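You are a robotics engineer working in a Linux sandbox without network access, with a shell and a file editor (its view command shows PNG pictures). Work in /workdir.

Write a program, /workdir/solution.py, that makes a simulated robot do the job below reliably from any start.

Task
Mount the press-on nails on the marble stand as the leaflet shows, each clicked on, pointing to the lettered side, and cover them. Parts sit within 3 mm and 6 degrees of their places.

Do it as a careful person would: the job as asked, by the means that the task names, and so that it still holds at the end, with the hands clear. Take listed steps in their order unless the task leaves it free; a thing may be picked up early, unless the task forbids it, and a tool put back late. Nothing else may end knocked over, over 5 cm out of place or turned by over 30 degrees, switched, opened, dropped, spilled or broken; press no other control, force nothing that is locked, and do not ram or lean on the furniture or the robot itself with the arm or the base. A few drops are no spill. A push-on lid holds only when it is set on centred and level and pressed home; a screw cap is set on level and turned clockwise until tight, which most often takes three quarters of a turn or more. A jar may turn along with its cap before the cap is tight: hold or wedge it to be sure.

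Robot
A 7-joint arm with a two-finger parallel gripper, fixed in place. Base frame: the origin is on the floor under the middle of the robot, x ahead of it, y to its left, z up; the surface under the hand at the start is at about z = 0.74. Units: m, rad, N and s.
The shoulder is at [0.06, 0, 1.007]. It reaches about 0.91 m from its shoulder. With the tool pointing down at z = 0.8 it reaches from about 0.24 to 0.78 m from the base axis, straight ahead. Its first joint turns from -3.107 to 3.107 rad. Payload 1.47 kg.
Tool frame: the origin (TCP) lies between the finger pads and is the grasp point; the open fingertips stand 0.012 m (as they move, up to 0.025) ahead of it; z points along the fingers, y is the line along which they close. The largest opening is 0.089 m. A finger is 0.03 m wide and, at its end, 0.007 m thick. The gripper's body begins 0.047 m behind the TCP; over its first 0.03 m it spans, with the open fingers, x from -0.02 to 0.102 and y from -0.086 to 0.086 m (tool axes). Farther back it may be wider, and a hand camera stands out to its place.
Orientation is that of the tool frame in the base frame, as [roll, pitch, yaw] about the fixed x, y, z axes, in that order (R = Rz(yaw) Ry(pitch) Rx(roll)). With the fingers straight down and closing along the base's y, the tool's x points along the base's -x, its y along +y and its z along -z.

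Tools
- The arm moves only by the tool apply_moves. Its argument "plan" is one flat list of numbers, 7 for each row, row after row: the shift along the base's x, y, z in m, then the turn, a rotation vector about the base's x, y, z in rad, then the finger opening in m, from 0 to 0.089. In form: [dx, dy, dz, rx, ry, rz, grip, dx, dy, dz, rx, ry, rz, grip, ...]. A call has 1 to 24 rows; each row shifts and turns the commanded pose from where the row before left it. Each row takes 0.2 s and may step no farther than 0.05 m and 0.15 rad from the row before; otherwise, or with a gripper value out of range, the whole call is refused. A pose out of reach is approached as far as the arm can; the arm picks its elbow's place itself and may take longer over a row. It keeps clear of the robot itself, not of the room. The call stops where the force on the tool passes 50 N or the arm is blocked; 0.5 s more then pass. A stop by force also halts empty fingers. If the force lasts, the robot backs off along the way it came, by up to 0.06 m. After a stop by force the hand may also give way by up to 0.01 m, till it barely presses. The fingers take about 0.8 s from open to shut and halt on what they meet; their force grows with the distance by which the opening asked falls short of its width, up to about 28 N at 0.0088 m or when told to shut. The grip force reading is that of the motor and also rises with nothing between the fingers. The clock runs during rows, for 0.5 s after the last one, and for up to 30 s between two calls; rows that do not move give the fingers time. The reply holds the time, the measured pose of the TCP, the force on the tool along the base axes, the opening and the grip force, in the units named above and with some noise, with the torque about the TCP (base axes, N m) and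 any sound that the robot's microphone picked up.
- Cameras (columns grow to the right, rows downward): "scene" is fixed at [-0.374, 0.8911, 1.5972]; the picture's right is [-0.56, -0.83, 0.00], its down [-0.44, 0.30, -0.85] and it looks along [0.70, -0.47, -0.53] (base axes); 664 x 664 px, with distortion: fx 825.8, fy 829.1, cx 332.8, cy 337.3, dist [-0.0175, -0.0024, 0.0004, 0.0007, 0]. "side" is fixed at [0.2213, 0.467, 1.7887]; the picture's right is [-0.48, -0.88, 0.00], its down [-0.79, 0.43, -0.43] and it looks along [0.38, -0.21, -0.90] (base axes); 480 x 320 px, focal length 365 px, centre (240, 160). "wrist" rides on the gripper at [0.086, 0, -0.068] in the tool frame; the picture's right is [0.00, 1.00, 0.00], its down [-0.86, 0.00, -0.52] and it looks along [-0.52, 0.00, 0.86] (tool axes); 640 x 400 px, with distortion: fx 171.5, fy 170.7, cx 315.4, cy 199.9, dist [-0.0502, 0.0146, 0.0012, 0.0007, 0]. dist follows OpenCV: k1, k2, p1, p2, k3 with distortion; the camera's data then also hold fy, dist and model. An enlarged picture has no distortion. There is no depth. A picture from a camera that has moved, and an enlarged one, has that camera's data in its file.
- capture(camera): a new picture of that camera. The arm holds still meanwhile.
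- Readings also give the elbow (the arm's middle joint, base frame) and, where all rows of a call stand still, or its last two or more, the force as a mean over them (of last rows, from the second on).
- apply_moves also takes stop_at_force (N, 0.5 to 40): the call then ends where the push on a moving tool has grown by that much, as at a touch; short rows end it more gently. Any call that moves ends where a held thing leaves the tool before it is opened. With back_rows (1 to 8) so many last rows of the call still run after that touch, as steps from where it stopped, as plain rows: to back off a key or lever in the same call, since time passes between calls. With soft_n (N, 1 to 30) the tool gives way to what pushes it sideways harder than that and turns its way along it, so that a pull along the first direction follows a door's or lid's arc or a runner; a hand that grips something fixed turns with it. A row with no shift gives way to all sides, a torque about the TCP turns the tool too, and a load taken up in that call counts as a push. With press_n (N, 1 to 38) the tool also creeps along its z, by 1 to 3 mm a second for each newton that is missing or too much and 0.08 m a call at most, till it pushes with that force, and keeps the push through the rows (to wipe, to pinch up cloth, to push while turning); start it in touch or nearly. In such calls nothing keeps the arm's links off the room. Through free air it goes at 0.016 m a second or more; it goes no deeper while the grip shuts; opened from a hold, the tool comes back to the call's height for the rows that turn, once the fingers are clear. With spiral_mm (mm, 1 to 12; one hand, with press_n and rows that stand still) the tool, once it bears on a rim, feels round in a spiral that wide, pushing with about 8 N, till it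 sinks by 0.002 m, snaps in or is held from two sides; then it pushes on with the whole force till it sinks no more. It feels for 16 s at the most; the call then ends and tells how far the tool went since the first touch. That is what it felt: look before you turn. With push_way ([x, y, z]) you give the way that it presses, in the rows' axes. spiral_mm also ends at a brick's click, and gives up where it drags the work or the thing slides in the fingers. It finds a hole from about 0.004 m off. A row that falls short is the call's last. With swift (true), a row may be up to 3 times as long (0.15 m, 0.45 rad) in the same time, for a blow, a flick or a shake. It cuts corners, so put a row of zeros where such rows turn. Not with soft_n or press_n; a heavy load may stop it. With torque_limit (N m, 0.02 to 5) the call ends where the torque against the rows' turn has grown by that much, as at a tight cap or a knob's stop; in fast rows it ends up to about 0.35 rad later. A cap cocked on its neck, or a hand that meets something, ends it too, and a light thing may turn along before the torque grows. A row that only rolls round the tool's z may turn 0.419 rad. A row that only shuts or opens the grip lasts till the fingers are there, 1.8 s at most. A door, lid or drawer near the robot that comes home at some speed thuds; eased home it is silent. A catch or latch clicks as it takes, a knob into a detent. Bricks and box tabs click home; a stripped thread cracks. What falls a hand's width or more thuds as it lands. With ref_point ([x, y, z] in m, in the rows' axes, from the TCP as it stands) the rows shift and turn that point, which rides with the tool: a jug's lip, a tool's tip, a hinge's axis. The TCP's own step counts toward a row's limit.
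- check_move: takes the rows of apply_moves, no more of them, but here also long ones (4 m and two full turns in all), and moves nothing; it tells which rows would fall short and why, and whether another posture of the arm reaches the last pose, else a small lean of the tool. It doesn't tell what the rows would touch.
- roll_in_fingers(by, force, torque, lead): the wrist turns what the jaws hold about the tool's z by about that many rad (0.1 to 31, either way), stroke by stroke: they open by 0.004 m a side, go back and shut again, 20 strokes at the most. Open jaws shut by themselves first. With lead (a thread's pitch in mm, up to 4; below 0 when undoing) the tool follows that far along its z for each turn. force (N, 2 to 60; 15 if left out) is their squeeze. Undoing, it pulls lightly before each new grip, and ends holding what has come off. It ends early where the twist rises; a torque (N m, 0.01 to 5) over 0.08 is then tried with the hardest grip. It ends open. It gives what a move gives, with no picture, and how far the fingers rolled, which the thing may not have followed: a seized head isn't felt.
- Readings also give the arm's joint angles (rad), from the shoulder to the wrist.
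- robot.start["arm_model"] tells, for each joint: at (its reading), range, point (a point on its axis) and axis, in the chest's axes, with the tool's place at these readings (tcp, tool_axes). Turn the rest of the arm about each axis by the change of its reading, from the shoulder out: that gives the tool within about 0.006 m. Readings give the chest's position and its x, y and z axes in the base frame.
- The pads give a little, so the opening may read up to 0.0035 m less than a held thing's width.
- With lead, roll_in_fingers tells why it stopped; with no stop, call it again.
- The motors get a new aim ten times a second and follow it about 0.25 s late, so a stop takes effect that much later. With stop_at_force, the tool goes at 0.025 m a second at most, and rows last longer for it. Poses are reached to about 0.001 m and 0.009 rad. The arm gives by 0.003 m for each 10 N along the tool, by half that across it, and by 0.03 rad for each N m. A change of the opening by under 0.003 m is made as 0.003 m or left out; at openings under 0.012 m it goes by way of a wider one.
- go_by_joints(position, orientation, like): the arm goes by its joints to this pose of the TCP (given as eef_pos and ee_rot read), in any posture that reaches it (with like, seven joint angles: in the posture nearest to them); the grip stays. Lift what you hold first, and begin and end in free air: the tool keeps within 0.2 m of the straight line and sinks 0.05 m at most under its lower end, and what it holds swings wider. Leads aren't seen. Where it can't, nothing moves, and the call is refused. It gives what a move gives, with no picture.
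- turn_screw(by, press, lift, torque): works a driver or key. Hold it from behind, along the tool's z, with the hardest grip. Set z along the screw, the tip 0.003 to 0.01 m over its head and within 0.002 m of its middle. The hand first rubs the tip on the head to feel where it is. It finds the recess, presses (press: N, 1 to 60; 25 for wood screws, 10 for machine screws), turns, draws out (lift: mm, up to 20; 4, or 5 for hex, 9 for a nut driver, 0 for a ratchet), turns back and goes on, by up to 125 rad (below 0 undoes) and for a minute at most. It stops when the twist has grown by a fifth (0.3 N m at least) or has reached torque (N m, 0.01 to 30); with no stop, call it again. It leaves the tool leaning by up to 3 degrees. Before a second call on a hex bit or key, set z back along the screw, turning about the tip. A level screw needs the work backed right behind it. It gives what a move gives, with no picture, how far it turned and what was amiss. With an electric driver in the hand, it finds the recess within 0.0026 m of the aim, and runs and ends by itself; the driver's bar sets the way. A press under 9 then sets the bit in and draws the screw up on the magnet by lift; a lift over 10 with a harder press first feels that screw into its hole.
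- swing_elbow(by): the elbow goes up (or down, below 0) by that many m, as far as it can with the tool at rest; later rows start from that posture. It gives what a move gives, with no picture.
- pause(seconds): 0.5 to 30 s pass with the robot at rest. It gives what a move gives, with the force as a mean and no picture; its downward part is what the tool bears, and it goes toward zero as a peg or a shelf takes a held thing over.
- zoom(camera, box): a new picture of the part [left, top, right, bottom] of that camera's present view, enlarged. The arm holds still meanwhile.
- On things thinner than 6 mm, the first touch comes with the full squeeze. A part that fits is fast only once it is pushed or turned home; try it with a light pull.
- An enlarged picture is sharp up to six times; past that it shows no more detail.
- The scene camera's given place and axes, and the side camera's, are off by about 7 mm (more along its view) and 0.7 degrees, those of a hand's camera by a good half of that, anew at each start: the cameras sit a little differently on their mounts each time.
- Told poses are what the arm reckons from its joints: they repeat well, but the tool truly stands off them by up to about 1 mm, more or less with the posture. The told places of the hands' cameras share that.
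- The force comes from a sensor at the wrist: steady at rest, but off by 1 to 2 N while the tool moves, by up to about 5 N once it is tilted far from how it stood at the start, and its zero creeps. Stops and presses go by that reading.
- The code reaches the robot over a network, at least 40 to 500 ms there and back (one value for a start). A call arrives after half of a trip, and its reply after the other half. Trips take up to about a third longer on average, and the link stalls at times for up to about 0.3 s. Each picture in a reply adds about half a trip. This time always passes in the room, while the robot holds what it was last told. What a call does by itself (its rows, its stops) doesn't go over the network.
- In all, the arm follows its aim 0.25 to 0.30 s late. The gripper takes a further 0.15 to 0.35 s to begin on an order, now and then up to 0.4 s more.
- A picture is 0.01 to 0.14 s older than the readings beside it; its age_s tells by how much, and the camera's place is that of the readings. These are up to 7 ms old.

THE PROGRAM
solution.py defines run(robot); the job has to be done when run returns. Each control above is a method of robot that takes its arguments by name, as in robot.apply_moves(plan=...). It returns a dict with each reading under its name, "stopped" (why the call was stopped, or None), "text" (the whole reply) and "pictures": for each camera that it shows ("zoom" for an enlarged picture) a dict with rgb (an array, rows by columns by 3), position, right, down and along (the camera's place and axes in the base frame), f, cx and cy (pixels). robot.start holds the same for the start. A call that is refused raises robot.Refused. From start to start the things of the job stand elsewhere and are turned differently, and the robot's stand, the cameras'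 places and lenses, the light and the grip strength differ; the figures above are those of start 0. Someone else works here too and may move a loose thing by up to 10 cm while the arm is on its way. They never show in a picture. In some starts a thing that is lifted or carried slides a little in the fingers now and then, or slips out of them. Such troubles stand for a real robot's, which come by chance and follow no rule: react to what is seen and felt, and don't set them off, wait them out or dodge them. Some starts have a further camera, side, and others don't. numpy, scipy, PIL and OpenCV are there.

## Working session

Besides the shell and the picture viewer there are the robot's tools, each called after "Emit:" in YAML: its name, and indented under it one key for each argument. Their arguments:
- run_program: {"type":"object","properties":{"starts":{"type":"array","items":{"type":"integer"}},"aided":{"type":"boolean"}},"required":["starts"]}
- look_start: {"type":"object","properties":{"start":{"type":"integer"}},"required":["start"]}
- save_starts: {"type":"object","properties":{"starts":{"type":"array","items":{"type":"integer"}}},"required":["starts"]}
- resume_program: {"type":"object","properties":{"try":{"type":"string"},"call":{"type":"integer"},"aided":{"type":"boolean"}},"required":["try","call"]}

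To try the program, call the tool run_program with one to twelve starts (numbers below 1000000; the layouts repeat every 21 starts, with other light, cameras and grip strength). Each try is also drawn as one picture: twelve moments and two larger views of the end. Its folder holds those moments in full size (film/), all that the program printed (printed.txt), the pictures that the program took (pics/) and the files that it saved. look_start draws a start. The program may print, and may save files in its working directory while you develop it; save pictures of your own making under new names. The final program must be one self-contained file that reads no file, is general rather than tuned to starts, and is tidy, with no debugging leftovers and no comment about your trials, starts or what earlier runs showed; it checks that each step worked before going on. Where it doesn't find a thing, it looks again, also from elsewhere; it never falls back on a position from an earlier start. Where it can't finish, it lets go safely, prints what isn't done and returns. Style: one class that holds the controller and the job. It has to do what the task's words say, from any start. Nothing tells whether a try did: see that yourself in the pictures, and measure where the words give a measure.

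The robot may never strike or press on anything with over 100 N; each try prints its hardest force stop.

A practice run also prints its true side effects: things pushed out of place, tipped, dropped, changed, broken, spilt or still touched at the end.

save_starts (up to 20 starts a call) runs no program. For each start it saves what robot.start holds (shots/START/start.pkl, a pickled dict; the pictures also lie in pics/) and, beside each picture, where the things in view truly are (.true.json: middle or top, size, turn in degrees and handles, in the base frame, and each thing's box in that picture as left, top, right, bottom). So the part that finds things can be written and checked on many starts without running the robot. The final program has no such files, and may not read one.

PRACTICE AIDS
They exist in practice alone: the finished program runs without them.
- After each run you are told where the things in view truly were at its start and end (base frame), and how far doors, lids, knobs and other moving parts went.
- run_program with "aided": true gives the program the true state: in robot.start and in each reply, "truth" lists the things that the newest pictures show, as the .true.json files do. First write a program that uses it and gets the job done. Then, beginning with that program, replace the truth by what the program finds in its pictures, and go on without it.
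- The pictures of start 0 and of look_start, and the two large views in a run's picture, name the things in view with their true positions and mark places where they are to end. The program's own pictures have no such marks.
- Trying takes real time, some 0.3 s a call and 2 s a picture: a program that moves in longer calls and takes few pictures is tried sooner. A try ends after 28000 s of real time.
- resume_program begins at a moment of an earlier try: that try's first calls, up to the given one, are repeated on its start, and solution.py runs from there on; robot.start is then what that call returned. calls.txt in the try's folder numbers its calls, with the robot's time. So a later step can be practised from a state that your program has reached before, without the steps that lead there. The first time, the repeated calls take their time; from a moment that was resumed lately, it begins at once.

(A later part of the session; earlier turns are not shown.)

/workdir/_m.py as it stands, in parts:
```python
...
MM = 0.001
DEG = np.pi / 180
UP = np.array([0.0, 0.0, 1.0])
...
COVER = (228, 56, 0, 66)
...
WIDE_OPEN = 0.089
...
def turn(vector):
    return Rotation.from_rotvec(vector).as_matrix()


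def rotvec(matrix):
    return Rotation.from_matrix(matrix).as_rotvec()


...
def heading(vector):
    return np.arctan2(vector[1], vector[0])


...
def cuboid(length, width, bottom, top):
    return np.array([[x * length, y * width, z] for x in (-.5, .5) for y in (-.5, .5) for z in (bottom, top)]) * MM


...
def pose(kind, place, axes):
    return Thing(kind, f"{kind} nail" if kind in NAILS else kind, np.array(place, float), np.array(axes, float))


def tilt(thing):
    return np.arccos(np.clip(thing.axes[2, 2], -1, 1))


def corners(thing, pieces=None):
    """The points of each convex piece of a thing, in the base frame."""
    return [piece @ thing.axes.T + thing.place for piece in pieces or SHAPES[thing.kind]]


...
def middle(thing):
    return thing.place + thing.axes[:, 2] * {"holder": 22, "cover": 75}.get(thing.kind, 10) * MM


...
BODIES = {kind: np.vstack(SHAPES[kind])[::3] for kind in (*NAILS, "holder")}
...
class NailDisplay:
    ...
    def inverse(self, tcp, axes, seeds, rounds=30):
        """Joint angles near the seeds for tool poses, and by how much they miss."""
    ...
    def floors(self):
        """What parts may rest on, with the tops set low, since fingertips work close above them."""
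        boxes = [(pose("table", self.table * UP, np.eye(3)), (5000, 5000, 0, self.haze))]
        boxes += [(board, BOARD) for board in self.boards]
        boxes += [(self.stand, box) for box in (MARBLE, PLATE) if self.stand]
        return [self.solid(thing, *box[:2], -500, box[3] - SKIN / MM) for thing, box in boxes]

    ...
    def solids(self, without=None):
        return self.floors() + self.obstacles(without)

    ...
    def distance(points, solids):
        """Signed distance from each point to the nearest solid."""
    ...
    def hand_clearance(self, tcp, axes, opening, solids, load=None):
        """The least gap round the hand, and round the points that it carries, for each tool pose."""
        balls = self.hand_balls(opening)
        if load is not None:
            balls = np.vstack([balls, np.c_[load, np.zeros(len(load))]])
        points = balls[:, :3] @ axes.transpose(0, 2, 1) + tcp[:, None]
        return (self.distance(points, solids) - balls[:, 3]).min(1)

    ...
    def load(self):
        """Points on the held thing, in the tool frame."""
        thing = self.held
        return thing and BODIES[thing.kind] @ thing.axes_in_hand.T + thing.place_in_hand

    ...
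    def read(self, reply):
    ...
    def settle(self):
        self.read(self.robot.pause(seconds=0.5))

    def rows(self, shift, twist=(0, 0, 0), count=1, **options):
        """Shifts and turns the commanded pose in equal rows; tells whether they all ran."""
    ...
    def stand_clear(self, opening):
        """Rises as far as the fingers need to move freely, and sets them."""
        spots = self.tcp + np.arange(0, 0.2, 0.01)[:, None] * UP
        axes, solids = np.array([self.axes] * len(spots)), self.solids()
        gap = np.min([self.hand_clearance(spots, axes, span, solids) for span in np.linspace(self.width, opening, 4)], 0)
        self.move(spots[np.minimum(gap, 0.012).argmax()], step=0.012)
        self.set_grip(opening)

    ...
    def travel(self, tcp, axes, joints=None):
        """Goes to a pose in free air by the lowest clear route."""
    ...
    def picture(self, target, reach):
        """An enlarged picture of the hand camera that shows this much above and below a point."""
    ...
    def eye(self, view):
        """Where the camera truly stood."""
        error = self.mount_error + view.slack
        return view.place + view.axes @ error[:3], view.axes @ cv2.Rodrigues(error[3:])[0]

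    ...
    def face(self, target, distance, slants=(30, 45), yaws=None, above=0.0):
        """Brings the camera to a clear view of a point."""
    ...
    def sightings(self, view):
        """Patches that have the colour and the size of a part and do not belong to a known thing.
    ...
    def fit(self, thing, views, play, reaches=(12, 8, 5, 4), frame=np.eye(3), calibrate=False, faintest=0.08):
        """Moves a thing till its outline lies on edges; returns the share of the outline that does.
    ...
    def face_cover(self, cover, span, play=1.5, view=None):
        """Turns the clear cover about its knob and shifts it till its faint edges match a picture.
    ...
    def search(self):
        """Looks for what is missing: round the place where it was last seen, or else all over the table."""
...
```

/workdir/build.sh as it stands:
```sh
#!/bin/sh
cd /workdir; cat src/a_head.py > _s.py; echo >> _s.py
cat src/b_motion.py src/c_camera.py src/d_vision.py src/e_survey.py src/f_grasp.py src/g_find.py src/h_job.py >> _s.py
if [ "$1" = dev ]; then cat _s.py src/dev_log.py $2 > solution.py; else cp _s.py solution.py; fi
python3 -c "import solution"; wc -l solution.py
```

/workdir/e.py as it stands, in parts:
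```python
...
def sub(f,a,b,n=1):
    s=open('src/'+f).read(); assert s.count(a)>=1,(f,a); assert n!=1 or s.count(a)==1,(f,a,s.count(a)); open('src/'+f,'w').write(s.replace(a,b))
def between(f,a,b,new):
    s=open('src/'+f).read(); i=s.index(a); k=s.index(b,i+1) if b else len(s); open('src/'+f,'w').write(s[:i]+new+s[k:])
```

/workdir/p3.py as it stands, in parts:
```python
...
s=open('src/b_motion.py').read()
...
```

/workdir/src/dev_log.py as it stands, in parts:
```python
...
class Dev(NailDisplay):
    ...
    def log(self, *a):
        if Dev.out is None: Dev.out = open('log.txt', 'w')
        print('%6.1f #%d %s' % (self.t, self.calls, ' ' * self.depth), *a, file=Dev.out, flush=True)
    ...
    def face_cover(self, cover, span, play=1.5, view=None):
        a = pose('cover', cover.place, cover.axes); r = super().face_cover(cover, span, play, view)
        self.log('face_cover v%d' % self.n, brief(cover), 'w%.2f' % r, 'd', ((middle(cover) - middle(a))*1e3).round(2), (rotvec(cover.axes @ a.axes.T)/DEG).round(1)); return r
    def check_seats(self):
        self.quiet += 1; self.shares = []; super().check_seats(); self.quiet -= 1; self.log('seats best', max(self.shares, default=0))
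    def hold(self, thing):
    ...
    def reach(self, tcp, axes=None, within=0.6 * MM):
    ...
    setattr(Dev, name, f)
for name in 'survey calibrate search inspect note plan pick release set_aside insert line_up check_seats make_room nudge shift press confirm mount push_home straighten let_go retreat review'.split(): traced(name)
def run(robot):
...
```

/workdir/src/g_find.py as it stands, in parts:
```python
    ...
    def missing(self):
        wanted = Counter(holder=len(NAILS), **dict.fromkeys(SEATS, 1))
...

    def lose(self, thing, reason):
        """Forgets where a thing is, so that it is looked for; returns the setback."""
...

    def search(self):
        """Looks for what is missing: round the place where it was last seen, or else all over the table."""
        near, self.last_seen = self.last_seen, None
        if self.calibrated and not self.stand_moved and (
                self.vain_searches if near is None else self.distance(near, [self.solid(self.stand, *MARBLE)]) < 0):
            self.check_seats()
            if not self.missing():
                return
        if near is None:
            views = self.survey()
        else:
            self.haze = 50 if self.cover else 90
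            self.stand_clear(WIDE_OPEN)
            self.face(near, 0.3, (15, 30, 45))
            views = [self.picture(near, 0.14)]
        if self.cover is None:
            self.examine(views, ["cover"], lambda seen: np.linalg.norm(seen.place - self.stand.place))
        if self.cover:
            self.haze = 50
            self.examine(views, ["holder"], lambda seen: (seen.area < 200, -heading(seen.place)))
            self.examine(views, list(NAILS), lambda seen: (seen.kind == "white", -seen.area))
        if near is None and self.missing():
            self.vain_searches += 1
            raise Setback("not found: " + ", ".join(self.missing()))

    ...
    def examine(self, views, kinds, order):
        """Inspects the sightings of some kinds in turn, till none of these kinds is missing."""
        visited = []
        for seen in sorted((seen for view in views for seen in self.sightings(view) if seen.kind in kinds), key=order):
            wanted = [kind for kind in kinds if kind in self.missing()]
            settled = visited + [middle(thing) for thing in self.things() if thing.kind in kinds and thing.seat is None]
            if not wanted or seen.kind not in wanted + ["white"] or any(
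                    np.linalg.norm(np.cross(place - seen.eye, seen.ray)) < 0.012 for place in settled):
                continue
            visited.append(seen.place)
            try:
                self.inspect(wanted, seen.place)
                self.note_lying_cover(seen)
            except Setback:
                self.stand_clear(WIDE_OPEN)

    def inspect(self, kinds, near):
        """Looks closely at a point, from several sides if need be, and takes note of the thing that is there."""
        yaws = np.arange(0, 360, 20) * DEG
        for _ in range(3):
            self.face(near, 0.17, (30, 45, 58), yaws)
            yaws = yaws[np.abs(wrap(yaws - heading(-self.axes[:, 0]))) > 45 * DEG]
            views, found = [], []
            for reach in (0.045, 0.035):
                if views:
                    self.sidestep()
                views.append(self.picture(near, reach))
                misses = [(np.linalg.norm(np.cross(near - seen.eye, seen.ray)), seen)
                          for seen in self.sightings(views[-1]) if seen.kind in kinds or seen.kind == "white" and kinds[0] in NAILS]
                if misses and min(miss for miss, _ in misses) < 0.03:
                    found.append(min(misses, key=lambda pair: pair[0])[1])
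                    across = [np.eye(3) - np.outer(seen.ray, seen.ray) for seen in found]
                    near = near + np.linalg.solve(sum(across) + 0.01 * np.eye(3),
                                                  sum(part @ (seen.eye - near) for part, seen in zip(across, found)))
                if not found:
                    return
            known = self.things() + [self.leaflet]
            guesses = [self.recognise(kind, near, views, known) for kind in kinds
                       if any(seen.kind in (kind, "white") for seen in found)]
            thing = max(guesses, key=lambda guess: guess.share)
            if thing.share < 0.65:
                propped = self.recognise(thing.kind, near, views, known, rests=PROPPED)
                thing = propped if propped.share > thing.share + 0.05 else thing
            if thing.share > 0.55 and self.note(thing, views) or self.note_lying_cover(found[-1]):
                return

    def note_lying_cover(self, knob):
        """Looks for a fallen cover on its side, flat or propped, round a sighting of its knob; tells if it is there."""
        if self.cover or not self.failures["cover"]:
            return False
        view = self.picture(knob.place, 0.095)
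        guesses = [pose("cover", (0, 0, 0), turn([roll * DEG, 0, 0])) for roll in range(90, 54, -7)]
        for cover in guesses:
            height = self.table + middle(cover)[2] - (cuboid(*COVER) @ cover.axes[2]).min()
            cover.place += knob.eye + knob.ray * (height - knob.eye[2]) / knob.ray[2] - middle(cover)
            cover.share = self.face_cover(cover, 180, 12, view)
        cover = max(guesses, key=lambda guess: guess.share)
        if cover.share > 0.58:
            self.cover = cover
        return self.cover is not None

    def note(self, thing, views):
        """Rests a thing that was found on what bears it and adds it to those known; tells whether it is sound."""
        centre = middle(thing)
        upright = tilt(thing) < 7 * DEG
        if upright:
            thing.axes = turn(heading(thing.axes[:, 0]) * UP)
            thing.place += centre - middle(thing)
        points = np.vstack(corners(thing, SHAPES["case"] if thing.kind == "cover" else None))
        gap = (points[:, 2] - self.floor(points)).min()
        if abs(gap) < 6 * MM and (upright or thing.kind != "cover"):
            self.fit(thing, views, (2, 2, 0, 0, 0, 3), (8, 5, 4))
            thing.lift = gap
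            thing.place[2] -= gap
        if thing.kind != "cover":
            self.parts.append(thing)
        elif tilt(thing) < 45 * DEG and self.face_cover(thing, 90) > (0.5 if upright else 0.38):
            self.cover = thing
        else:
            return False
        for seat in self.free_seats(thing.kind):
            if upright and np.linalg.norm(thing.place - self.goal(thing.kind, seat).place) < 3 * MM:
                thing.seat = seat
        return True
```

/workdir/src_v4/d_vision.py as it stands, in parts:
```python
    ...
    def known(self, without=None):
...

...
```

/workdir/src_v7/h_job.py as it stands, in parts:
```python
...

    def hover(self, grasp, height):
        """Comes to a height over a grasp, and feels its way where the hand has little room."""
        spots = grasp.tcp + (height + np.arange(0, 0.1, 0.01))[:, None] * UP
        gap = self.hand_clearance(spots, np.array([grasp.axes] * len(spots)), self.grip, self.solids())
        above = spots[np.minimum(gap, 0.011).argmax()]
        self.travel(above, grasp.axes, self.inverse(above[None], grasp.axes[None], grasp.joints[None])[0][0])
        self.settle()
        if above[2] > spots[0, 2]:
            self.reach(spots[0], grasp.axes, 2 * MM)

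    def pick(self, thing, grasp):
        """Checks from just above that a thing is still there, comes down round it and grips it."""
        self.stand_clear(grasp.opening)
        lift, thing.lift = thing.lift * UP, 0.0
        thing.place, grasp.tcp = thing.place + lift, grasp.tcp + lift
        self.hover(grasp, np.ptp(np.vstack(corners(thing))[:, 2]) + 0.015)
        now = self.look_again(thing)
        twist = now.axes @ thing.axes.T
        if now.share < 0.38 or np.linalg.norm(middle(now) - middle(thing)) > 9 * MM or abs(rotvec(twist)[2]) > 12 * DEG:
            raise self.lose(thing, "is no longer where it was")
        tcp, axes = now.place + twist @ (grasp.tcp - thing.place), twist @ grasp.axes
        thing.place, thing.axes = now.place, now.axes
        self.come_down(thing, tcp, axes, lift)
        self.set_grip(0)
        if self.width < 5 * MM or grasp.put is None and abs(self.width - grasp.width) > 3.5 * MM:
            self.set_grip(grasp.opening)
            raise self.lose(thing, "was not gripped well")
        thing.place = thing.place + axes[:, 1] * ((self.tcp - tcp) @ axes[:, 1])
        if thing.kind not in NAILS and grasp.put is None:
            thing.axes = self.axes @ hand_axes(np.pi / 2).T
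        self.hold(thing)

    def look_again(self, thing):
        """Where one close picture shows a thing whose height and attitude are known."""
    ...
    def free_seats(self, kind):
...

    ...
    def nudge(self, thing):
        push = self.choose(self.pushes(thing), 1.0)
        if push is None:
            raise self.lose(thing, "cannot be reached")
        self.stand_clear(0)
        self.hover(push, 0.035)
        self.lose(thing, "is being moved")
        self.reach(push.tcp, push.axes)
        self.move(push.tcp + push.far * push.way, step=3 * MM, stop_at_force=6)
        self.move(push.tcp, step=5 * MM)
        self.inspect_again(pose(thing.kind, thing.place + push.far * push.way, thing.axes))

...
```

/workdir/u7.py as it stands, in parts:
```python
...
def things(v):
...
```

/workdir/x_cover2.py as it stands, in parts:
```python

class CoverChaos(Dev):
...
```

```bash
cd /workdir && cat > k22.py <<'EOF'
from u7 import *
import glob
out=[]
for d in sorted(glob.glob('runs/028_*'))+['runs/027_start49','runs/026_start49']:
    run=d[5:]; L=open(d+'/log.txt').read().splitlines()
    seen=set()
    for i,l in enumerate(L):
        m=re.search(r'face_cover v(\d+) <cover \[[^\]]*\] rpy\[ *90\..* s0.00>',l)
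        if not m: continue
        n=int(m.group(1))
        rec=[re.search(r'recognise \[v(\d+) v(\d+)\]',x) for x in L[max(0,i-7):i]]; rec=[r for r in rec if r]
        if not rec or n-int(rec[-1].group(2))>2: continue
        a,b=map(int,rec[-1].groups())
        j,va=load(run,a); j,vb=load(run,b,j); j.failures['cover']=1
        j,v=load(run,n,j); T=[q for q in things(v) if 'cover' in q['name']]
        if not T: continue
        T=T[0]; c=np.array(T['centre'])
        S=[s for s in j.sightings(vb) if s.kind=='cover']
        if not S: continue
        knob=min(S,key=lambda s:np.linalg.norm(np.cross(c-s.eye,s.ray)))
        j.haze=0; rows=[]
        for roll in (90,83,76,69,62,55,0):
            for yaw in (45,135,225,315):
                if roll==0 and yaw>180: continue
                cover = pose("cover", (0,0,0), turn(yaw*DEG*UP)@turn([roll * DEG, 0, 0]))
                height = j.table - (cuboid(*COVER) @ cover.axes[2]).min() + middle(cover)[2]
                cover.place += knob.eye + knob.ray * (height - knob.eye[2]) / knob.ray[2] - middle(cover)
                w=j.face_cover(cover,45,12,v)
                pen=j.distance(BODIES['cover']@cover.axes.T+cover.place,j.floors()[1:]).min()
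                k=pose('cover',cover.place,cover.axes); ks=j.fit(k,[va,vb],(3,3,3,0,0,0),(14,10,7,5,4))
                err=np.linalg.norm((cover.place+cover.axes[:,2]*.042-c)[:2])
                rows.append((w,roll,heading(cover.axes[:,0])/DEG,pen*1e3,ks,np.linalg.norm(k.place-cover.place)*1e3,err*1e3))
        rows.sort(reverse=True); out.append((run,n,T.get('tilt',0),rows))
        print(run,n,'true tilt',T.get('tilt',0),'yaw',T['yaw'],flush=True)
        for r in rows[:3]+[min(rows,key=lambda r:r[-1]+.3*abs(r[1]-T.get('tilt',0)))]: print('      w%.2f roll %d yaw %.0f pen %.1f knob %.2f moved %.1f err %.1f'%r)
pickle.dump(out,open('k22.pkl','wb'))
EOF
timeout 560 python3 k22.py
```

```text
028_start1 51 true tilt 69 yaw -89.0
      w0.92 roll 69 yaw -89 pen 5.2 knob 0.58 moved 2.2 err 1.9
      w0.66 roll 69 yaw -90 pen 5.2 knob 0.37 moved 2.0 err 6.6
      w0.62 roll 76 yaw -89 pen -2.5 knob 0.47 moved 5.1 err 2.7
      w0.92 roll 69 yaw -89 pen 5.2 knob 0.58 moved 2.2 err 1.9
028_start1 56 true tilt 0 yaw -89.0
      w1.16 roll 0 yaw 91 pen 124.3 knob 0.80 moved 0.4 err 3.1
      w0.96 roll 0 yaw 90 pen 121.2 knob 0.30 moved 4.1 err 5.9
      w0.88 roll 62 yaw -90 pen 113.4 knob 0.20 moved 3.2 err 23.4
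      w1.16 roll 0 yaw 91 pen 124.3 knob 0.80 moved 0.4 err 3.1
028_start1 68 true tilt 71 yaw -90.0
      w0.71 roll 76 yaw -90 pen -1.5 knob 0.53 moved 4.0 err 1.5
      w0.70 roll 76 yaw -90 pen -1.3 knob 0.53 moved 3.8 err 1.4
      w0.69 roll 69 yaw -91 pen 5.2 knob 0.56 moved 4.3 err 5.0
      w0.64 roll 69 yaw -90 pen 5.2 knob 0.65 moved 2.8 err 0.8
028_start15 57 true tilt 90 yaw -90.0
      w1.05 roll 90 yaw -91 pen 4.7 knob 0.74 moved 3.6 err 3.6
      w1.02 roll 90 yaw -91 pen 3.5 knob 0.71 moved 2.9 err 3.3
      w0.80 roll 69 yaw -90 pen 13.3 knob 0.16 moved 3.1 err 17.5
      w1.02 roll 90 yaw -91 pen 3.5 knob 0.71 moved 2.9 err 3.3
028_start15 62 true tilt 90 yaw -30.0
      w0.86 roll 90 yaw -30 pen 24.3 knob 0.66 moved 1.2 err 1.6
      w0.44 roll 83 yaw -0 pen 52.6 knob 0.26 moved 1.9 err 24.2
      w0.44 roll 83 yaw -0 pen 53.1 knob 0.13 moved 2.1 err 24.6
      w0.86 roll 90 yaw -30 pen 24.3 knob 0.66 moved 1.2 err 1.6
028_start49 57 true tilt 66 yaw -96.0
      w0.69 roll 90 yaw 88 pen -18.5 knob 0.26 moved 2.1 err 72.5
      w0.68 roll 69 yaw -96 pen 2.3 knob 0.72 moved 2.0 err 0.4
      w0.67 roll 83 yaw 90 pen -15.7 knob 0.30 moved 1.1 err 69.8
      w0.68 roll 69 yaw -96 pen 2.3 knob 0.72 moved 2.0 err 0.4
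028_start49 63 true tilt 66 yaw -96.0
      w0.90 roll 90 yaw 85 pen -14.5 knob 0.27 moved 1.2 err 47.7
      w0.82 roll 83 yaw 84 pen -12.9 knob 0.31 moved 2.8 err 55.6
      w0.81 roll 69 yaw 85 pen -16.6 knob 0.30 moved 2.2 err 56.3
      w0.33 roll 62 yaw -91 pen 5.1 knob 0.29 moved 1.6 err 4.0
028_start6 54 true tilt 90 yaw -90.0
      w0.85 roll 90 yaw -91 pen 1.5 knob 0.66 moved 1.6 err 3.4
      w0.84 roll 90 yaw -90 pen 1.5 knob 0.71 moved 3.2 err 4.9
      w0.83 roll 62 yaw -90 pen 13.6 knob 0.19 moved 2.1 err 8.0
      w0.85 roll 90 yaw -91 pen 1.5 knob 0.66 moved 1.6 err 3.4
028_start9 52 true tilt 66 yaw -90.0
      w1.01 roll 83 yaw 90 pen -18.0 knob 0.16 moved 2.2 err 50.2
      w0.98 roll 83 yaw 90 pen -17.1 knob 0.15 moved 2.4 err 50.8
      w0.96 roll 90 yaw 90 pen -20.9 knob 0.12 moved 0.8 err 48.1
      w0.64 roll 62 yaw -90 pen 5.1 knob 0.42 moved 3.0 err 0.7Traceback (most recent call last):
  File "/workdir/k22.py", line 14, in <module>
    j,va=load(run,a); j,vb=load(run,b,j); j.failures['cover']=1
         ~~~~^^^^^^^
  File "/workdir/dbg.py", line 9, in load
    r=Rb(); r.start=pickle.load(open(d+'/start.pkl','rb')); j=NailDisplay(r)
                                                              ~~~~~~~~~~~^^^
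  File "/workdir/_m.py", line 232, in __init__
    self.lens = start["pictures"]["wrist"]
                ~~~~~~~~~~~~~~~~~^^^^^^^^^
KeyError: 'wrist'
```

```bash
cd /workdir && cat > p3.py <<'EOF'
from e import *
between('g_find.py', '    def note_lying_cover(self', '    def note(self', '''    def note_fallen_cover(self, knob, views=()):
        """Looks for a cover that stands, lies or leans on its side, round a sighting of its knob; tells if it does."""
        if self.cover or not self.failures["cover"]:
            return False
        view, found = self.picture(knob.place, 0.095), []
        for roll, yaw in product((0, *range(55, 91, 7)), range(45, 360, 90)):
            cover = pose("cover", (0, 0, 0), turn(yaw * DEG * UP) @ turn([roll * DEG, 0, 0]))
            height = self.table + middle(cover)[2] - (cuboid(*COVER) @ cover.axes[2]).min()
            cover.place += knob.eye + knob.ray * (height - knob.eye[2]) / knob.ray[2] - middle(cover)
            edges = self.face_cover(cover, 45, 12, view)
            gap = self.distance(BODIES["cover"] @ cover.axes.T + cover.place, self.floors()[1:]).min()
            if edges > 0.55 and gap > -6 * MM:
                share = self.fit(pose("cover", cover.place, cover.axes), views or [view], (3, 3, 3, 0, 0, 0),
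                                 (14, 10, 7, 5, 4))
                cover.share = edges + share
                found += [cover] * int(share > 0.39)
        self.cover = max(found, key=lambda guess: guess.share, default=None)
        return bool(found)

''')
sub('g_find.py', "self.note_lying_cover(seen)", "self.note_fallen_cover(seen)")
sub('g_find.py', "self.note_lying_cover(found[-1])", "self.note_fallen_cover(found[-1], views)")
sub('h_job.py', '''        self.hover(grasp, np.ptp(np.vstack(corners(thing))[:, 2]) + 0.015)
        now = self.look_again(thing)
''', '''        self.hover(thing, grasp, np.ptp(np.vstack(corners(thing))[:, 2]) + 0.015)
        now = self.look_again(thing)
''')
between('h_job.py', '    def hover(self', '    def pick(self', '''    def hover(self, thing, grasp, height):
        """Comes to a height over a grasp; feels its way where the hand has little room, and over a fallen cover."""
        self.haze = 90 if thing is self.cover and tilt(thing) > 7 * DEG else 0
        spots = grasp.tcp + (height + np.arange(0, 0.1, 0.01))[:, None] * UP
        gap = self.hand_clearance(spots, np.array([grasp.axes] * len(spots)), self.grip, self.solids())
        above = spots[np.minimum(gap, 0.011).argmax()]
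        try:
            self.travel(above, grasp.axes, self.inverse(above[None], grasp.axes[None], grasp.joints[None])[0][0])
            self.settle()
            if above[2] > spots[0, 2]:
                self.reach(spots[0], grasp.axes, 2 * MM)
        except Setback as setback:
            raise self.lose(thing, f"was not reached, for {setback}") from None
        self.haze = 0

''')
sub('h_job.py', "self.hover(push, 0.035)", "self.hover(thing, push, 0.035)")
sub('dev_log.py', "        self.log('face_cover v%d' % self.n,", "        if view is None: self.log('face_cover v%d' % self.n,")
sub('dev_log.py', "(rotvec(cover.axes @ a.axes.T)/DEG).round(1)); return r\n    def check_seats", "(rotvec(cover.axes @ a.axes.T)/DEG).round(1))\n        return r\n    def check_seats")
sub('dev_log.py', "'survey calibrate search inspect note ", "'survey calibrate search inspect note_fallen_cover note ")
EOF
python3 p3.py && grep -n "self.hover\|haze" src/*.py | grep -v "^src/x_" | cut -c1-170; ./build.sh dev x_cover2.py
```

```text
src/a_head.py:237:        self.table, self.haze = TABLE_HEIGHT, 0
src/b_motion.py:74:        boxes = [(pose("table", self.table * UP, np.eye(3)), (5000, 5000, 0, self.haze))]
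src/dev_log.py:30:                         state=dict({k: getattr(self, k) for k in 'balance dim table_top table mount_error clutter haze'.split()},
src/g_find.py:52:        self.haze = 90
src/g_find.py:91:            self.haze = 50 if self.cover else 90
src/g_find.py:98:            self.haze = 50
src/g_find.py:107:        self.haze = 50 if self.cover else 90
src/h_job.py:15:        self.haze = 90 if thing is self.cover and tilt(thing) > 7 * DEG else 0
src/h_job.py:26:        self.haze = 0
src/h_job.py:33:        self.hover(thing, grasp, np.ptp(np.vstack(corners(thing))[:, 2]) + 0.015)
src/h_job.py:323:        self.hover(thing, push, 0.035)
src/h_job.py:331:        self.haze = 50
src/h_job.py:388:        self.haze, self.last_seen = 0, None
src/h_job.py:429:        self.haze = 150
1955 solution.py
```

```bash
cd /workdir && cat > p4.py <<'EOF'
from e import *
sub('g_find.py', '''            self.haze = 50 if self.cover else 90
            self.stand_clear(WIDE_OPEN)
            self.face(near''', '''            self.keep_above_the_lost()
            self.face(near''')
sub('g_find.py', '''        self.haze = 50 if self.cover else 90
        for kind, seat in [(kind, seat) for kind in self.missing() if kind != "cover" for seat in self.free_seats(kind)]:
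            if kind in self.missing() and (kind == "holder" or seat not in self.free_seats("holder")):
                self.stand_clear(WIDE_OPEN)
''', '''        places = [(kind, seat) for kind in self.missing() if kind != "cover" for seat in self.free_seats(kind)]
        for kind, seat in places:
            if kind in self.missing() and (kind == "holder" or seat not in self.free_seats("holder")):
                self.keep_above_the_lost()
''')
sub('g_find.py', '''    def search(self):
''', '''    def keep_above_the_lost(self):
        """Opens the hand and keeps it higher than any of the things whose places are not known."""
        self.haze = 50 if self.cover else 90
        self.stand_clear(WIDE_OPEN)

    def search(self):
''')
sub('h_job.py', '''        self.haze = 50
        self.stand_clear(WIDE_OPEN)
        self.inspect(''', '''        self.keep_above_the_lost()
        self.inspect(''')
EOF
python3 p4.py && ./build.sh dev x_cover2.py
```

```text
1958 solution.py
```

Emit:
run_program:
  starts: [49,9,1,22,25,28,31,34]
  aided: true

```text
start 49: the program ran to its end; ended at 441 s after 382 calls; force stops 0; side effects: none; picture: runs/029_start49/film.png
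truly, at the start (base frame, m): marble nail stand middle [0.538, 0.142, 0.753], turned -96.0 degrees; nail tip holder middle [0.552, 0.556, 0.771], turned 85.0 degrees; nail tip holder middle [0.786, 0.409, 0.763], turned -114.0 degrees; nail tip holder middle [0.527, 0.478, 0.771], turned -82.0 degrees; nail tip holder middle [0.65, 0.363, 0.763], turned 42.0 degrees; nail tip holder middle [0.454, 0.474, 0.749], turned -81.0 degrees; clear dust cover middle [0.648, 0.176, 0.782], turned -93.0 degrees; red press-on nail middle [0.64, -0.221, 0.748], turned 2.0 degrees; pink press-on nail middle [0.58, -0.056, 0.754], turned -134.0 degrees; white press-on nail middle [0.634, -0.328, 0.748], turned -44.0 degrees; purple press-on nail middle [0.538, -0.145, 0.756], turned -90.0 degrees; blue press-on nail middle [0.623, -0.188, 0.746], turned -112.0 degrees; nail tip board middle [0.55, -0.145, 0.747], turned -90.0 degrees
truly, at the end (base frame, m): marble nail stand middle [0.538, 0.142, 0.753], turned -96.0 degrees; nail tip holder middle [0.552, 0.556, 0.771], turned 85.0 degrees; nail tip holder middle [0.786, 0.409, 0.763], turned -114.0 degrees; nail tip holder middle [0.527, 0.478, 0.771], turned -82.0 degrees; nail tip holder middle [0.65, 0.363, 0.763], turned 42.0 degrees; nail tip holder middle [0.454, 0.474, 0.749], turned -81.0 degrees; clear dust cover middle [0.538, 0.142, 0.802], turned -96.0 degrees; red press-on nail middle [0.64, -0.221, 0.748], turned 2.0 degrees; pink press-on nail middle [0.58, -0.056, 0.754], turned -134.0 degrees; white press-on nail middle [0.634, -0.328, 0.748], turned -44.0 degrees; purple press-on nail middle [0.538, -0.145, 0.756], turned -90.0 degrees; blue press-on nail middle [0.623, -0.188, 0.746], turned -112.0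 degrees; nail display leaflet middle [0.834, 0.12, 0.873], turned -99.0 degrees; nail tip board middle [0.55, -0.145, 0.747], turned -90.0 degrees; tip holder board middle [0.537, 0.479, 0.744], turned -82.0 degrees
forced drop
Setback: the cover was dropped on purpose.
forced drop
Setback: the cover was dropped on purpose.
forced drop
Setback: the cover was dropped on purpose.
The nails are mounted and covered.
t 441 calls 381 pics 72 cpu 42

start 9: the program ran to its end; ended at 470 s after 406 calls; force stops 0; side effects: none; picture: runs/029_start9/film.png
truly, at the start (base frame, m): marble nail stand middle [0.54, -0.095, 0.753], turned -90.0 degrees; nail tip holder middle [0.63, 0.416, 0.763], turned 97.0 degrees; nail tip holder middle [0.543, 0.465, 0.763], turned 126.0 degrees; nail tip holder middle [0.526, 0.197, 0.771], turned -84.0 degrees; nail tip holder middle [0.724, 0.19, 0.763], turned 170.0 degrees; nail tip holder middle [0.589, 0.113, 0.771], turned -29.0 degrees; clear dust cover middle [0.629, -0.086, 0.782], turned -90.0 degrees; red press-on nail middle [0.693, -0.564, 0.748], turned -178.0 degrees; pink press-on nail middle [0.447, -0.043, 0.748], turned -72.0 degrees; white press-on nail middle [0.695, -0.387, 0.748], turned 119.0 degrees; purple press-on nail middle [0.538, -0.395, 0.756], turned -90.0 degrees; blue press-on nail middle [0.473, -0.368, 0.746], turned 100.0 degrees; nail tip board middle [0.55, -0.395, 0.747], turned -90.0 degrees; nail display leaflet middle [0.803, -0.113, 0.873], turned -96.0 degrees
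truly, at the end (base frame, m): marble nail stand middle [0.54, -0.095, 0.753], turned -90.0 degrees; nail tip holder middle [0.63, 0.416, 0.763], turned 97.0 degrees; nail tip holder middle [0.543, 0.465, 0.763], turned 126.0 degrees; nail tip holder middle [0.526, 0.197, 0.771], turned -84.0 degrees; nail tip holder middle [0.724, 0.19, 0.763], turned 170.0 degrees; nail tip holder middle [0.589, 0.113, 0.771], turned -29.0 degrees; clear dust cover middle [0.539, -0.095, 0.802], turned -90.0 degrees; red press-on nail middle [0.693, -0.564, 0.748], turned -178.0 degrees; pink press-on nail middle [0.447, -0.043, 0.748], turned -72.0 degrees; white press-on nail middle [0.695, -0.387, 0.748], turned 119.0 degrees; purple press-on nail middle [0.538, -0.395, 0.756], turned -90.0 degrees; blue press-on nail middle [0.473, -0.368, 0.746], turned 100.0 degrees; nail display leaflet middle [0.803, -0.113, 0.873], turned -96.0 degrees; tip holder board middle [0.536, 0.198, 0.744], turned -84.0 degrees; nail tip board middle [0.55, -0.395, 0.747], turned -90.0 degrees
forced drop
Setback: the cover was dropped on purpose.
forced drop
Setback: the cover was dropped on purpose.
forced drop
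Setback: the cover was dropped on purpose.
The nails are mounted and covered.
t 470 calls 405 pics 76 cpu 53

start 1: the program ran to its end; ended at 643 s after 497 calls; force stops 0; side effects: none; picture: runs/029_start1/film.png
truly, at the start (base frame, m): marble nail stand middle [0.552, 0.1, 0.753], turned -89.0 degrees; nail tip holder middle [0.46, 0.28, 0.763], turned 23.0 degrees; nail tip holder middle [0.483, 0.502, 0.749], turned -91.0 degrees; nail tip holder middle [0.553, 0.385, 0.771], turned -94.0 degrees; nail tip holder middle [0.732, 0.351, 0.763], turned -154.0 degrees; nail tip holder middle [0.477, 0.375, 0.749], turned -83.0 degrees; clear dust cover middle [0.64, 0.105, 0.782], turned -90.0 degrees; red press-on nail middle [0.599, -0.331, 0.756], turned -73.0 degrees; pink press-on nail middle [0.441, 0.094, 0.748], turned 116.0 degrees; white press-on nail middle [0.608, -0.277, 0.756], turned 176.0 degrees; purple press-on nail middle [0.554, -0.215, 0.756], turned -91.0 degrees; blue press-on nail middle [0.585, -0.176, 0.754], turned 13.0 degrees; tip holder board middle [0.563, 0.384, 0.744], turned -94.0 degrees
truly, at the end (base frame, m): marble nail stand middle [0.552, 0.1, 0.753], turned -89.0 degrees; nail tip holder middle [0.46, 0.28, 0.763], turned 23.0 degrees; nail tip holder middle [0.483, 0.502, 0.749], turned -91.0 degrees; nail tip holder middle [0.553, 0.385, 0.771], turned -94.0 degrees; nail tip holder middle [0.732, 0.351, 0.763], turned -154.0 degrees; nail tip holder middle [0.477, 0.375, 0.749], turned -83.0 degrees; clear dust cover middle [0.553, 0.1, 0.802], turned 91.0 degrees; red press-on nail middle [0.599, -0.331, 0.756], turned -73.0 degrees; pink press-on nail middle [0.441, 0.094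, 0.748], turned 116.0 degrees; white press-on nail middle [0.608, -0.277, 0.756], turned 176.0 degrees; purple press-on nail middle [0.554, -0.215, 0.756], turned -91.0 degrees; blue press-on nail middle [0.585, -0.176, 0.754], turned 13.0 degrees; nail display leaflet middle [0.838, 0.092, 0.873], turned -97.0 degrees; tip holder board middle [0.563, 0.384, 0.744], turned -94.0 degrees; nail tip board middle [0.566, -0.215, 0.747], turned -91.0 degrees
truly, parts that move: noodle press thickness dial turns from 0 (shut) to 100 (open) degrees: 0 at the start, 0 to 0 on the way, 0 at the end
forced drop
Setback: the cover was dropped on purpose.
forced drop
Setback: the cover was dropped on purpose.
Setback: the cover slipped out of the fingers.
forced drop
Setback: the cover was dropped on purpose.
The nails are mounted and covered.
t 643 calls 497 pics 89 cpu 67

start 22: the program ran to its end; ended at 518 s after 374 calls; force stops 0; side effects: none; picture: runs/029_start22/film.png
truly, at the start (base frame, m): marble nail stand middle [0.552, 0.1, 0.753], turned -89.0 degrees; nail tip holder middle [0.46, 0.28, 0.763], turned 23.0 degrees; nail tip holder middle [0.483, 0.502, 0.749], turned -91.0 degrees; nail tip holder middle [0.553, 0.385, 0.771], turned -94.0 degrees; nail tip holder middle [0.732, 0.351, 0.763], turned -154.0 degrees; nail tip holder middle [0.477, 0.375, 0.749], turned -83.0 degrees; clear dust cover middle [0.64, 0.105, 0.782], turned -90.0 degrees; red press-on nail middle [0.599, -0.331, 0.756], turned -73.0 degrees; pink press-on nail middle [0.441, 0.094, 0.748], turned 116.0 degrees; white press-on nail middle [0.608, -0.277, 0.756], turned 176.0 degrees; purple press-on nail middle [0.554, -0.215, 0.756], turned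 -91.0 degrees; blue press-on nail middle [0.585, -0.176, 0.754], turned 13.0 degrees; tip holder board middle [0.563, 0.384, 0.744], turned -94.0 degrees
truly, at the end (base frame, m): marble nail stand middle [0.552, 0.1, 0.753], turned -89.0 degrees; nail tip holder middle [0.46, 0.28, 0.763], turned 23.0 degrees; nail tip holder middle [0.483, 0.502, 0.749], turned -91.0 degrees; nail tip holder middle [0.553, 0.385, 0.771], turned -94.0 degrees; nail tip holder middle [0.732, 0.351, 0.763], turned -154.0 degrees; nail tip holder middle [0.477, 0.375, 0.749], turned -83.0 degrees; clear dust cover middle [0.552, 0.1, 0.802], turned -89.0 degrees; red press-on nail middle [0.599, -0.331, 0.756], turned -73.0 degrees; pink press-on nail middle [0.441, 0.094, 0.748], turned 116.0 degrees; white press-on nail middle [0.608, -0.277, 0.756], turned 176.0 degrees; purple press-on nail middle [0.554, -0.215, 0.756], turned -91.0 degrees; blue press-on nail middle [0.585, -0.176, 0.754], turned 13.0 degrees; nail display leaflet middle [0.838, 0.092, 0.873], turned -97.0 degrees; tip holder board middle [0.563, 0.384, 0.744], turned -94.0 degrees; nail tip board middle [0.566, -0.215, 0.747], turned -91.0 degrees
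truly, parts that move: noodle press thickness dial turns from 0 (shut) to 100 (open) degrees: 0 at the start, 0 to 0 on the way, 0 at the end
forced drop
Setback: the cover was dropped on purpose.
forced drop
Setback: the cover was dropped on purpose.
forced drop
Setback: the cover was dropped on purpose.
The nails are mounted and covered.
t 517 calls 374 pics 72 cpu 43

start 25: the program ran to its end; ended at 889 s after 551 calls; force stops 0; side effects: none; picture: runs/029_start25/film.png
truly, at the start (base frame, m): marble nail stand middle [0.593, 0.047, 0.753], turned -92.0 degrees; nail tip holder middle [0.622, 0.287, 0.771], turned 62.0 degrees; nail tip holder middle [0.448, 0.338, 0.763], turned 121.0 degrees; nail tip holder middle [0.585, 0.387, 0.771], turned -89.0 degrees; nail tip holder middle [0.698, 0.238, 0.763], turned -168.0 degrees; nail tip holder middle [0.779, 0.431, 0.763], turned 124.0 degrees; clear dust cover middle [0.708, 0.062, 0.782], turned -84.0 degrees; red press-on nail middle [0.741, -0.183, 0.748], turned 33.0 degrees; pink press-on nail middle [0.377, -0.142, 0.748], turned 150.0 degrees; white press-on nail middle [0.689, -0.344, 0.748], turned 142.0 degrees; purple press-on nail middle [0.586, -0.244, 0.756], turned -90.0 degrees; blue press-on nail middle [0.509, -0.029, 0.746], turned -34.0 degrees; nail tip board middle [0.598, -0.244, 0.747], turned -90.0 degrees
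truly, at the end (base frame, m): marble nail stand middle [0.592, 0.047, 0.753], turned -92.0 degrees; nail tip holder middle [0.622, 0.287, 0.771], turned 62.0 degrees; nail tip holder middle [0.448, 0.338, 0.763], turned 121.0 degrees; nail tip holder middle [0.585, 0.387, 0.771], turned -89.0 degrees; nail tip holder middle [0.698, 0.238, 0.763], turned -168.0 degrees; nail tip holder middle [0.779, 0.431, 0.763], turned 124.0 degrees; clear dust cover middle [0.591, 0.046, 0.802], turned -92.0 degrees; red press-on nail middle [0.741, -0.183, 0.748], turned 33.0 degrees; pink press-on nail middle [0.377, -0.142, 0.748], turned 150.0 degrees; white press-on nail middle [0.689, -0.344, 0.748], turned 142.0 degrees; purple press-on nail middle [0.586, -0.244, 0.756], turned -90.0 degrees; blue press-on nail middle [0.509, -0.029, 0.746], turned -34.0 degrees; nail display leaflet middle [0.883, 0.017, 0.873], turned -90.0 degrees; nail tip board middle [0.598, -0.244, 0.747], turned -90.0 degrees; tip holder board middle [0.595, 0.387, 0.744], turned -89.0 degrees
truly, parts that move: noodle press thickness dial turns from 0 (shut) to 100 (open) degrees: 0 at the start, 0 to 0 on the way, 0 at the end
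forced drop
Setback: the cover was dropped on purpose.
Setback: no clear route was found.
forced drop
Setback: the cover was dropped on purpose.
forced drop
Setback: the cover was dropped on purpose.
The nails are mounted and covered.
t 889 calls 548 pics 98 cpu 88

start 28: the program ran to its end; ended at 513 s after 363 calls; force stops 0; side effects: none; picture: runs/029_start28/film.png
truly, at the start (base frame, m): marble nail stand middle [0.538, 0.142, 0.753], turned -96.0 degrees; nail tip holder middle [0.552, 0.556, 0.771], turned 85.0 degrees; nail tip holder middle [0.786, 0.409, 0.763], turned -114.0 degrees; nail tip holder middle [0.527, 0.478, 0.771], turned -82.0 degrees; nail tip holder middle [0.65, 0.363, 0.763], turned 42.0 degrees; nail tip holder middle [0.454, 0.474, 0.749], turned -81.0 degrees; clear dust cover middle [0.648, 0.176, 0.782], turned -93.0 degrees; red press-on nail middle [0.64, -0.221, 0.748], turned 2.0 degrees; pink press-on nail middle [0.58, -0.056, 0.754], turned -134.0 degrees; white press-on nail middle [0.634, -0.328, 0.748], turned -44.0 degrees; purple press-on nail middle [0.538, -0.145, 0.756], turned -90.0 degrees; blue press-on nail middle [0.623, -0.188, 0.746], turned -112.0 degrees; nail tip board middle [0.55, -0.145, 0.747], turned -90.0 degrees
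truly, at the end (base frame, m): marble nail stand middle [0.538, 0.142, 0.753], turned -96.0 degrees; nail tip holder middle [0.552, 0.556, 0.771], turned 85.0 degrees; nail tip holder middle [0.786, 0.409, 0.763], turned -114.0 degrees; nail tip holder middle [0.527, 0.478, 0.771], turned -82.0 degrees; nail tip holder middle [0.65, 0.363, 0.763], turned 42.0 degrees; nail tip holder middle [0.454, 0.474, 0.749], turned -81.0 degrees; clear dust cover middle [0.539, 0.142, 0.802], turned -96.0 degrees; red press-on nail middle [0.64, -0.221, 0.748], turned 2.0 degrees; pink press-on nail middle [0.579, -0.057, 0.754], turned -134.0 degrees; white press-on nail middle [0.634, -0.328, 0.748], turned -44.0 degrees; purple press-on nail middle [0.537, -0.146, 0.756], turned -90.0 degrees; blue press-on nail middle [0.623, -0.188, 0.746], turned -112.0 degrees; nail display leaflet middle [0.834, 0.12, 0.873], turned -99.0 degrees; nail tip board middle [0.549, -0.146, 0.747], turned -90.0 degrees; tip holder board middle [0.537, 0.479, 0.744], turned -82.0 degrees
forced drop
Setback: the cover was dropped on purpose.
forced drop
Setback: the cover was dropped on purpose.
forced drop
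Setback: the cover was dropped on purpose.
The nails are mounted and covered.
t 513 calls 362 pics 80 cpu 61

start 31: the program ran to its end; ended at 556 s after 392 calls; force stops 0; side effects: none; picture: runs/029_start31/film.png
truly, at the start (base frame, m): marble nail stand middle [0.538, 0.166, 0.753], turned -84.0 degrees; nail tip holder middle [0.57, 0.502, 0.771], turned 84.0 degrees; nail tip holder middle [0.65, 0.351, 0.763], turned 28.0 degrees; nail tip holder middle [0.537, 0.454, 0.771], turned -87.0 degrees; nail tip holder middle [0.636, 0.423, 0.763], turned -169.0 degrees; nail tip holder middle [0.522, 0.41, 0.771], turned -167.0 degrees; clear dust cover middle [0.65, 0.157, 0.782], turned -93.0 degrees; red press-on nail middle [0.676, -0.144, 0.748], turned 13.0 degrees; pink press-on nail middle [0.441, -0.175, 0.748], turned -43.0 degrees; white press-on nail middle [0.74, -0.335, 0.748], turned -138.0 degrees; purple press-on nail middle [0.555, -0.139, 0.756], turned -90.0 degrees; blue press-on nail middle [0.465, -0.145, 0.746], turned 144.0 degrees; nail tip board middle [0.567, -0.139, 0.747], turned -90.0 degrees
truly, at the end (base frame, m): marble nail stand middle [0.538, 0.166, 0.753], turned -84.0 degrees; nail tip holder middle [0.57, 0.502, 0.771], turned 84.0 degrees; nail tip holder middle [0.65, 0.351, 0.763], turned 28.0 degrees; nail tip holder middle [0.537, 0.454, 0.771], turned -87.0 degrees; nail tip holder middle [0.636, 0.423, 0.763], turned -169.0 degrees; nail tip holder middle [0.522, 0.41, 0.771], turned -167.0 degrees; clear dust cover middle [0.538, 0.166, 0.802], turned 96.0 degrees; red press-on nail middle [0.676, -0.144, 0.748], turned 13.0 degrees; pink press-on nail middle [0.441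, -0.175, 0.748], turned -43.0 degrees; white press-on nail middle [0.74, -0.335, 0.748], turned -138.0 degrees; purple press-on nail middle [0.555, -0.139, 0.756], turned -90.0 degrees; blue press-on nail middle [0.465, -0.145, 0.746], turned 144.0 degrees; nail display leaflet middle [0.829, 0.136, 0.873], turned -81.0 degrees; tip holder board middle [0.547, 0.454, 0.744], turned -87.0 degrees; nail tip board middle [0.567, -0.139, 0.747], turned -90.0 degrees
forced drop
Setback: the cover was dropped on purpose.
forced drop
Setback: the cover was dropped on purpose.
forced drop
Setback: the cover was dropped on purpose.
The nails are mounted and covered.
t 556 calls 391 pics 72 cpu 42

start 34: the program ran to its end; ended at 455 s after 382 calls; force stops 0; side effects: none; picture: runs/029_start34/film.png
truly, at the start (base frame, m): marble nail stand middle [0.52, 0.002, 0.753], turned -91.0 degrees; nail tip holder middle [0.691, 0.51, 0.763], turned 132.0 degrees; nail tip holder middle [0.654, 0.229, 0.763], turned 47.0 degrees; nail tip holder middle [0.53, 0.288, 0.771], turned -83.0 degrees; nail tip holder middle [0.56, 0.154, 0.771], turned 77.0 degrees; nail tip holder middle [0.625, 0.476, 0.763], turned 105.0 degrees; clear dust cover middle [0.623, 0.007, 0.782], turned -93.0 degrees; red press-on nail middle [0.724, -0.221, 0.748], turned 120.0 degrees; pink press-on nail middle [0.448, -0.085, 0.748], turned 38.0 degrees; white press-on nail middle [0.634, -0.375, 0.748], turned 56.0 degrees; purple press-on nail middle [0.538, -0.295, 0.756], turned -90.0 degrees; blue press-on nail middle [0.467, -0.252, 0.746], turned 77.0 degrees; tip holder board middle [0.54, 0.289, 0.744], turned -83.0 degrees
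truly, at the end (base frame, m): marble nail stand middle [0.52, 0.002, 0.753], turned -91.0 degrees; nail tip holder middle [0.691, 0.51, 0.763], turned 132.0 degrees; nail tip holder middle [0.654, 0.229, 0.763], turned 47.0 degrees; nail tip holder middle [0.53, 0.288, 0.771], turned -83.0 degrees; nail tip holder middle [0.56, 0.154, 0.771], turned 77.0 degrees; nail tip holder middle [0.625, 0.476, 0.763], turned 105.0 degrees; clear dust cover middle [0.519, 0.002, 0.802], turned -91.0 degrees; red press-on nail middle [0.724, -0.221, 0.748], turned 120.0 degrees; pink press-on nail middle [0.448, -0.085, 0.748], turned 38.0 degrees; white press-on nail middle [0.634, -0.375, 0.748], turned 56.0 degrees; purple press-on nail middle [0.538, -0.295, 0.756], turned -90.0 degrees; blue press-on nail middle [0.467, -0.252, 0.746], turned 77.0 degrees; nail display leaflet middle [0.804, 0.042, 0.873], turned -96.0 degrees; tip holder board middle [0.54, 0.289, 0.744], turned -83.0 degrees; nail tip board middle [0.55, -0.295, 0.747], turned -90.0 degrees
forced drop
Setback: the cover was dropped on purpose.
forced drop
Setback: the cover was dropped on purpose.
forced drop
Setback: the cover was dropped on purpose.
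The nails are mounted and covered.
t 455 calls 379 pics 72 cpu 43
```

```bash
cd /workdir && cp -r src src_v8 && ./build.sh && cp solution.py pre_tidy.py && awk 'length>120{print FILENAME":"FNR": "length": "$0}' src/[a-h]_*.py; python3 - <<'EOF'
import ast,re
s=open('solution.py').read(); t=ast.parse(s)
names=[n.name for n in ast.walk(t) if isinstance(n,ast.FunctionDef)]+[x.id for n in t.body if isinstance(n,ast.Assign) for x in n.targets if isinstance(x,ast.Name)]
print('unused',[n for n in names if len(re.findall(r'\b'+n+r'\b',s))<2])
for f in ast.walk(t):
    if isinstance(f,ast.FunctionDef):
        st={n.id for n in ast.walk(f) if isinstance(n,ast.Name) and isinstance(n.ctx,ast.Store)}|{a.arg for a in f.args.args}
        ld={n.id for n in ast.walk(f) if isinstance(n,ast.Name) and isinstance(n.ctx,ast.Load)}
        if st-ld-{'_','self'}: print(f.name,'unused locals',st-ld-{'_','self'})
        sh=st&{n.name for n in t.body if isinstance(n,ast.FunctionDef)}
        if sh: print(f.name,'shadows',sh)
L=s.split('\n')
for i in range(len(L)-3):
    if L[i]==L[i+1]=='' and L[i+2].startswith(' '): print('double blank',i+1)
    if L[i].rstrip()!=L[i]: print('trailing',i+1)
    if L[i].lstrip().startswith('# ----') and (L[i-1]!='' or L[i+1]!=''): print('section',i+1)
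attrs=set(re.findall(r'self\.(\w+)',s)); print('once',[a for a in attrs if len(re.findall(r'\b'+a+r'\b',s))<2])
EOF
```

```text
1834 solution.py
src/a_head.py:41: 121:            **dict.fromkeys(NAILS, [(45, 0), (-45, 0), (180, 70), (180, -70), *product(range(-135, 181, 45), (-35, 35))])}
src/a_head.py:45: 121: # Heights on the stand, in mm: of the foot of a seated thing, and of the rim on which it stops when it is set off centre.
src/a_head.py:50: 124: # How far the joints give (rad for each N m), and the hand itself along and about its axes (m for each N, rad for each N m).
src/b_motion.py:218: 121:         gap = np.min([self.hand_clearance(spots, axes, span, solids) for span in np.linspace(self.width, opening, 4)], 0)
src/c_camera.py:75: 125:         spots = self.tcp + np.array([0.06 * side * self.axes[:, 1] + rise * UP for rise in (0.01, 0.05) for side in (1, -1)])
src/d_vision.py:82: 121:         mask |= self.silhouette(view, corners(stand, [SHAPES["hole"][0] + (i * HOLE_PITCH, 0, 0) for i in range(-2, 3)]))
src/d_vision.py:261: 124:         guesses = [pose(kind, guess.place, guess.axes) for guess in dict.fromkeys([*guesses[:5], *rests]) for _ in range(2)]
src/d_vision.py:271: 125:             apart = [self.fit(pose(kind, best.place, best.axes), [view], (.4, .4, .4, 0, 0, 0), (6, 5, 4)) for view in views]
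src/f_grasp.py:95: 121:                 group += [Record(tcp=centre - axes @ (along * MM, 0, fingertip(width) - depth * MM - skew[2]), axes=axes,
src/g_find.py:31: 123:         """Corrects the camera's mount till pictures of the stand agree and one of the shut fingertips shows them right."""
src/g_find.py:155: 132:                           for seen in self.sightings(views[-1]) if seen.kind in kinds or seen.kind == "white" and kinds[0] in NAILS]
src/h_job.py:60: 121:         """Lowers the open fingers round a thing.  Close over a floor, they feel for it and take their height from it."""
src/h_job.py:86: 128:         spots = np.array([(x, y, self.table + 5 * MM) for x in np.arange(0.33, 0.55, 0.03) for y in np.arange(-0.3, 0.5, 0.04)])
src/h_job.py:88: 154:         cost = 40 * np.maximum(0, (0.15 if thing.kind == "cover" else 0.09) - room) + np.linalg.norm(spots - (thing.place + self.stand.place) / 2, axis=1)
src/h_job.py:134: 122:         """Checks that the stand is still there and, unless the cover's edges are close to its own, corrects its place."""
src/h_job.py:193: 123:         """Lowers the held thing into its seat.  A part first touches the rim, which tells how deep it sits in the hand."""
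src/h_job.py:234: 127:         while not self.snapped and force < (31 if self.held else 42) and tcp[2] - self.tcp[2] < 3.5 * MM and bear(force + 3.5):
src/h_job.py:281: 123:         """Frees a part that offers no grasp: takes away a loose thing beside it, nudges it, or takes out a bare holder."""
unused ['run', '__init__']
distance shadows {'middle'}
route unused locals {'axes'}
face shadows {'rank'}
recognise shadows {'rank'}
set_aside shadows {'rank'}
double blank 241
double blank 652
once []
```

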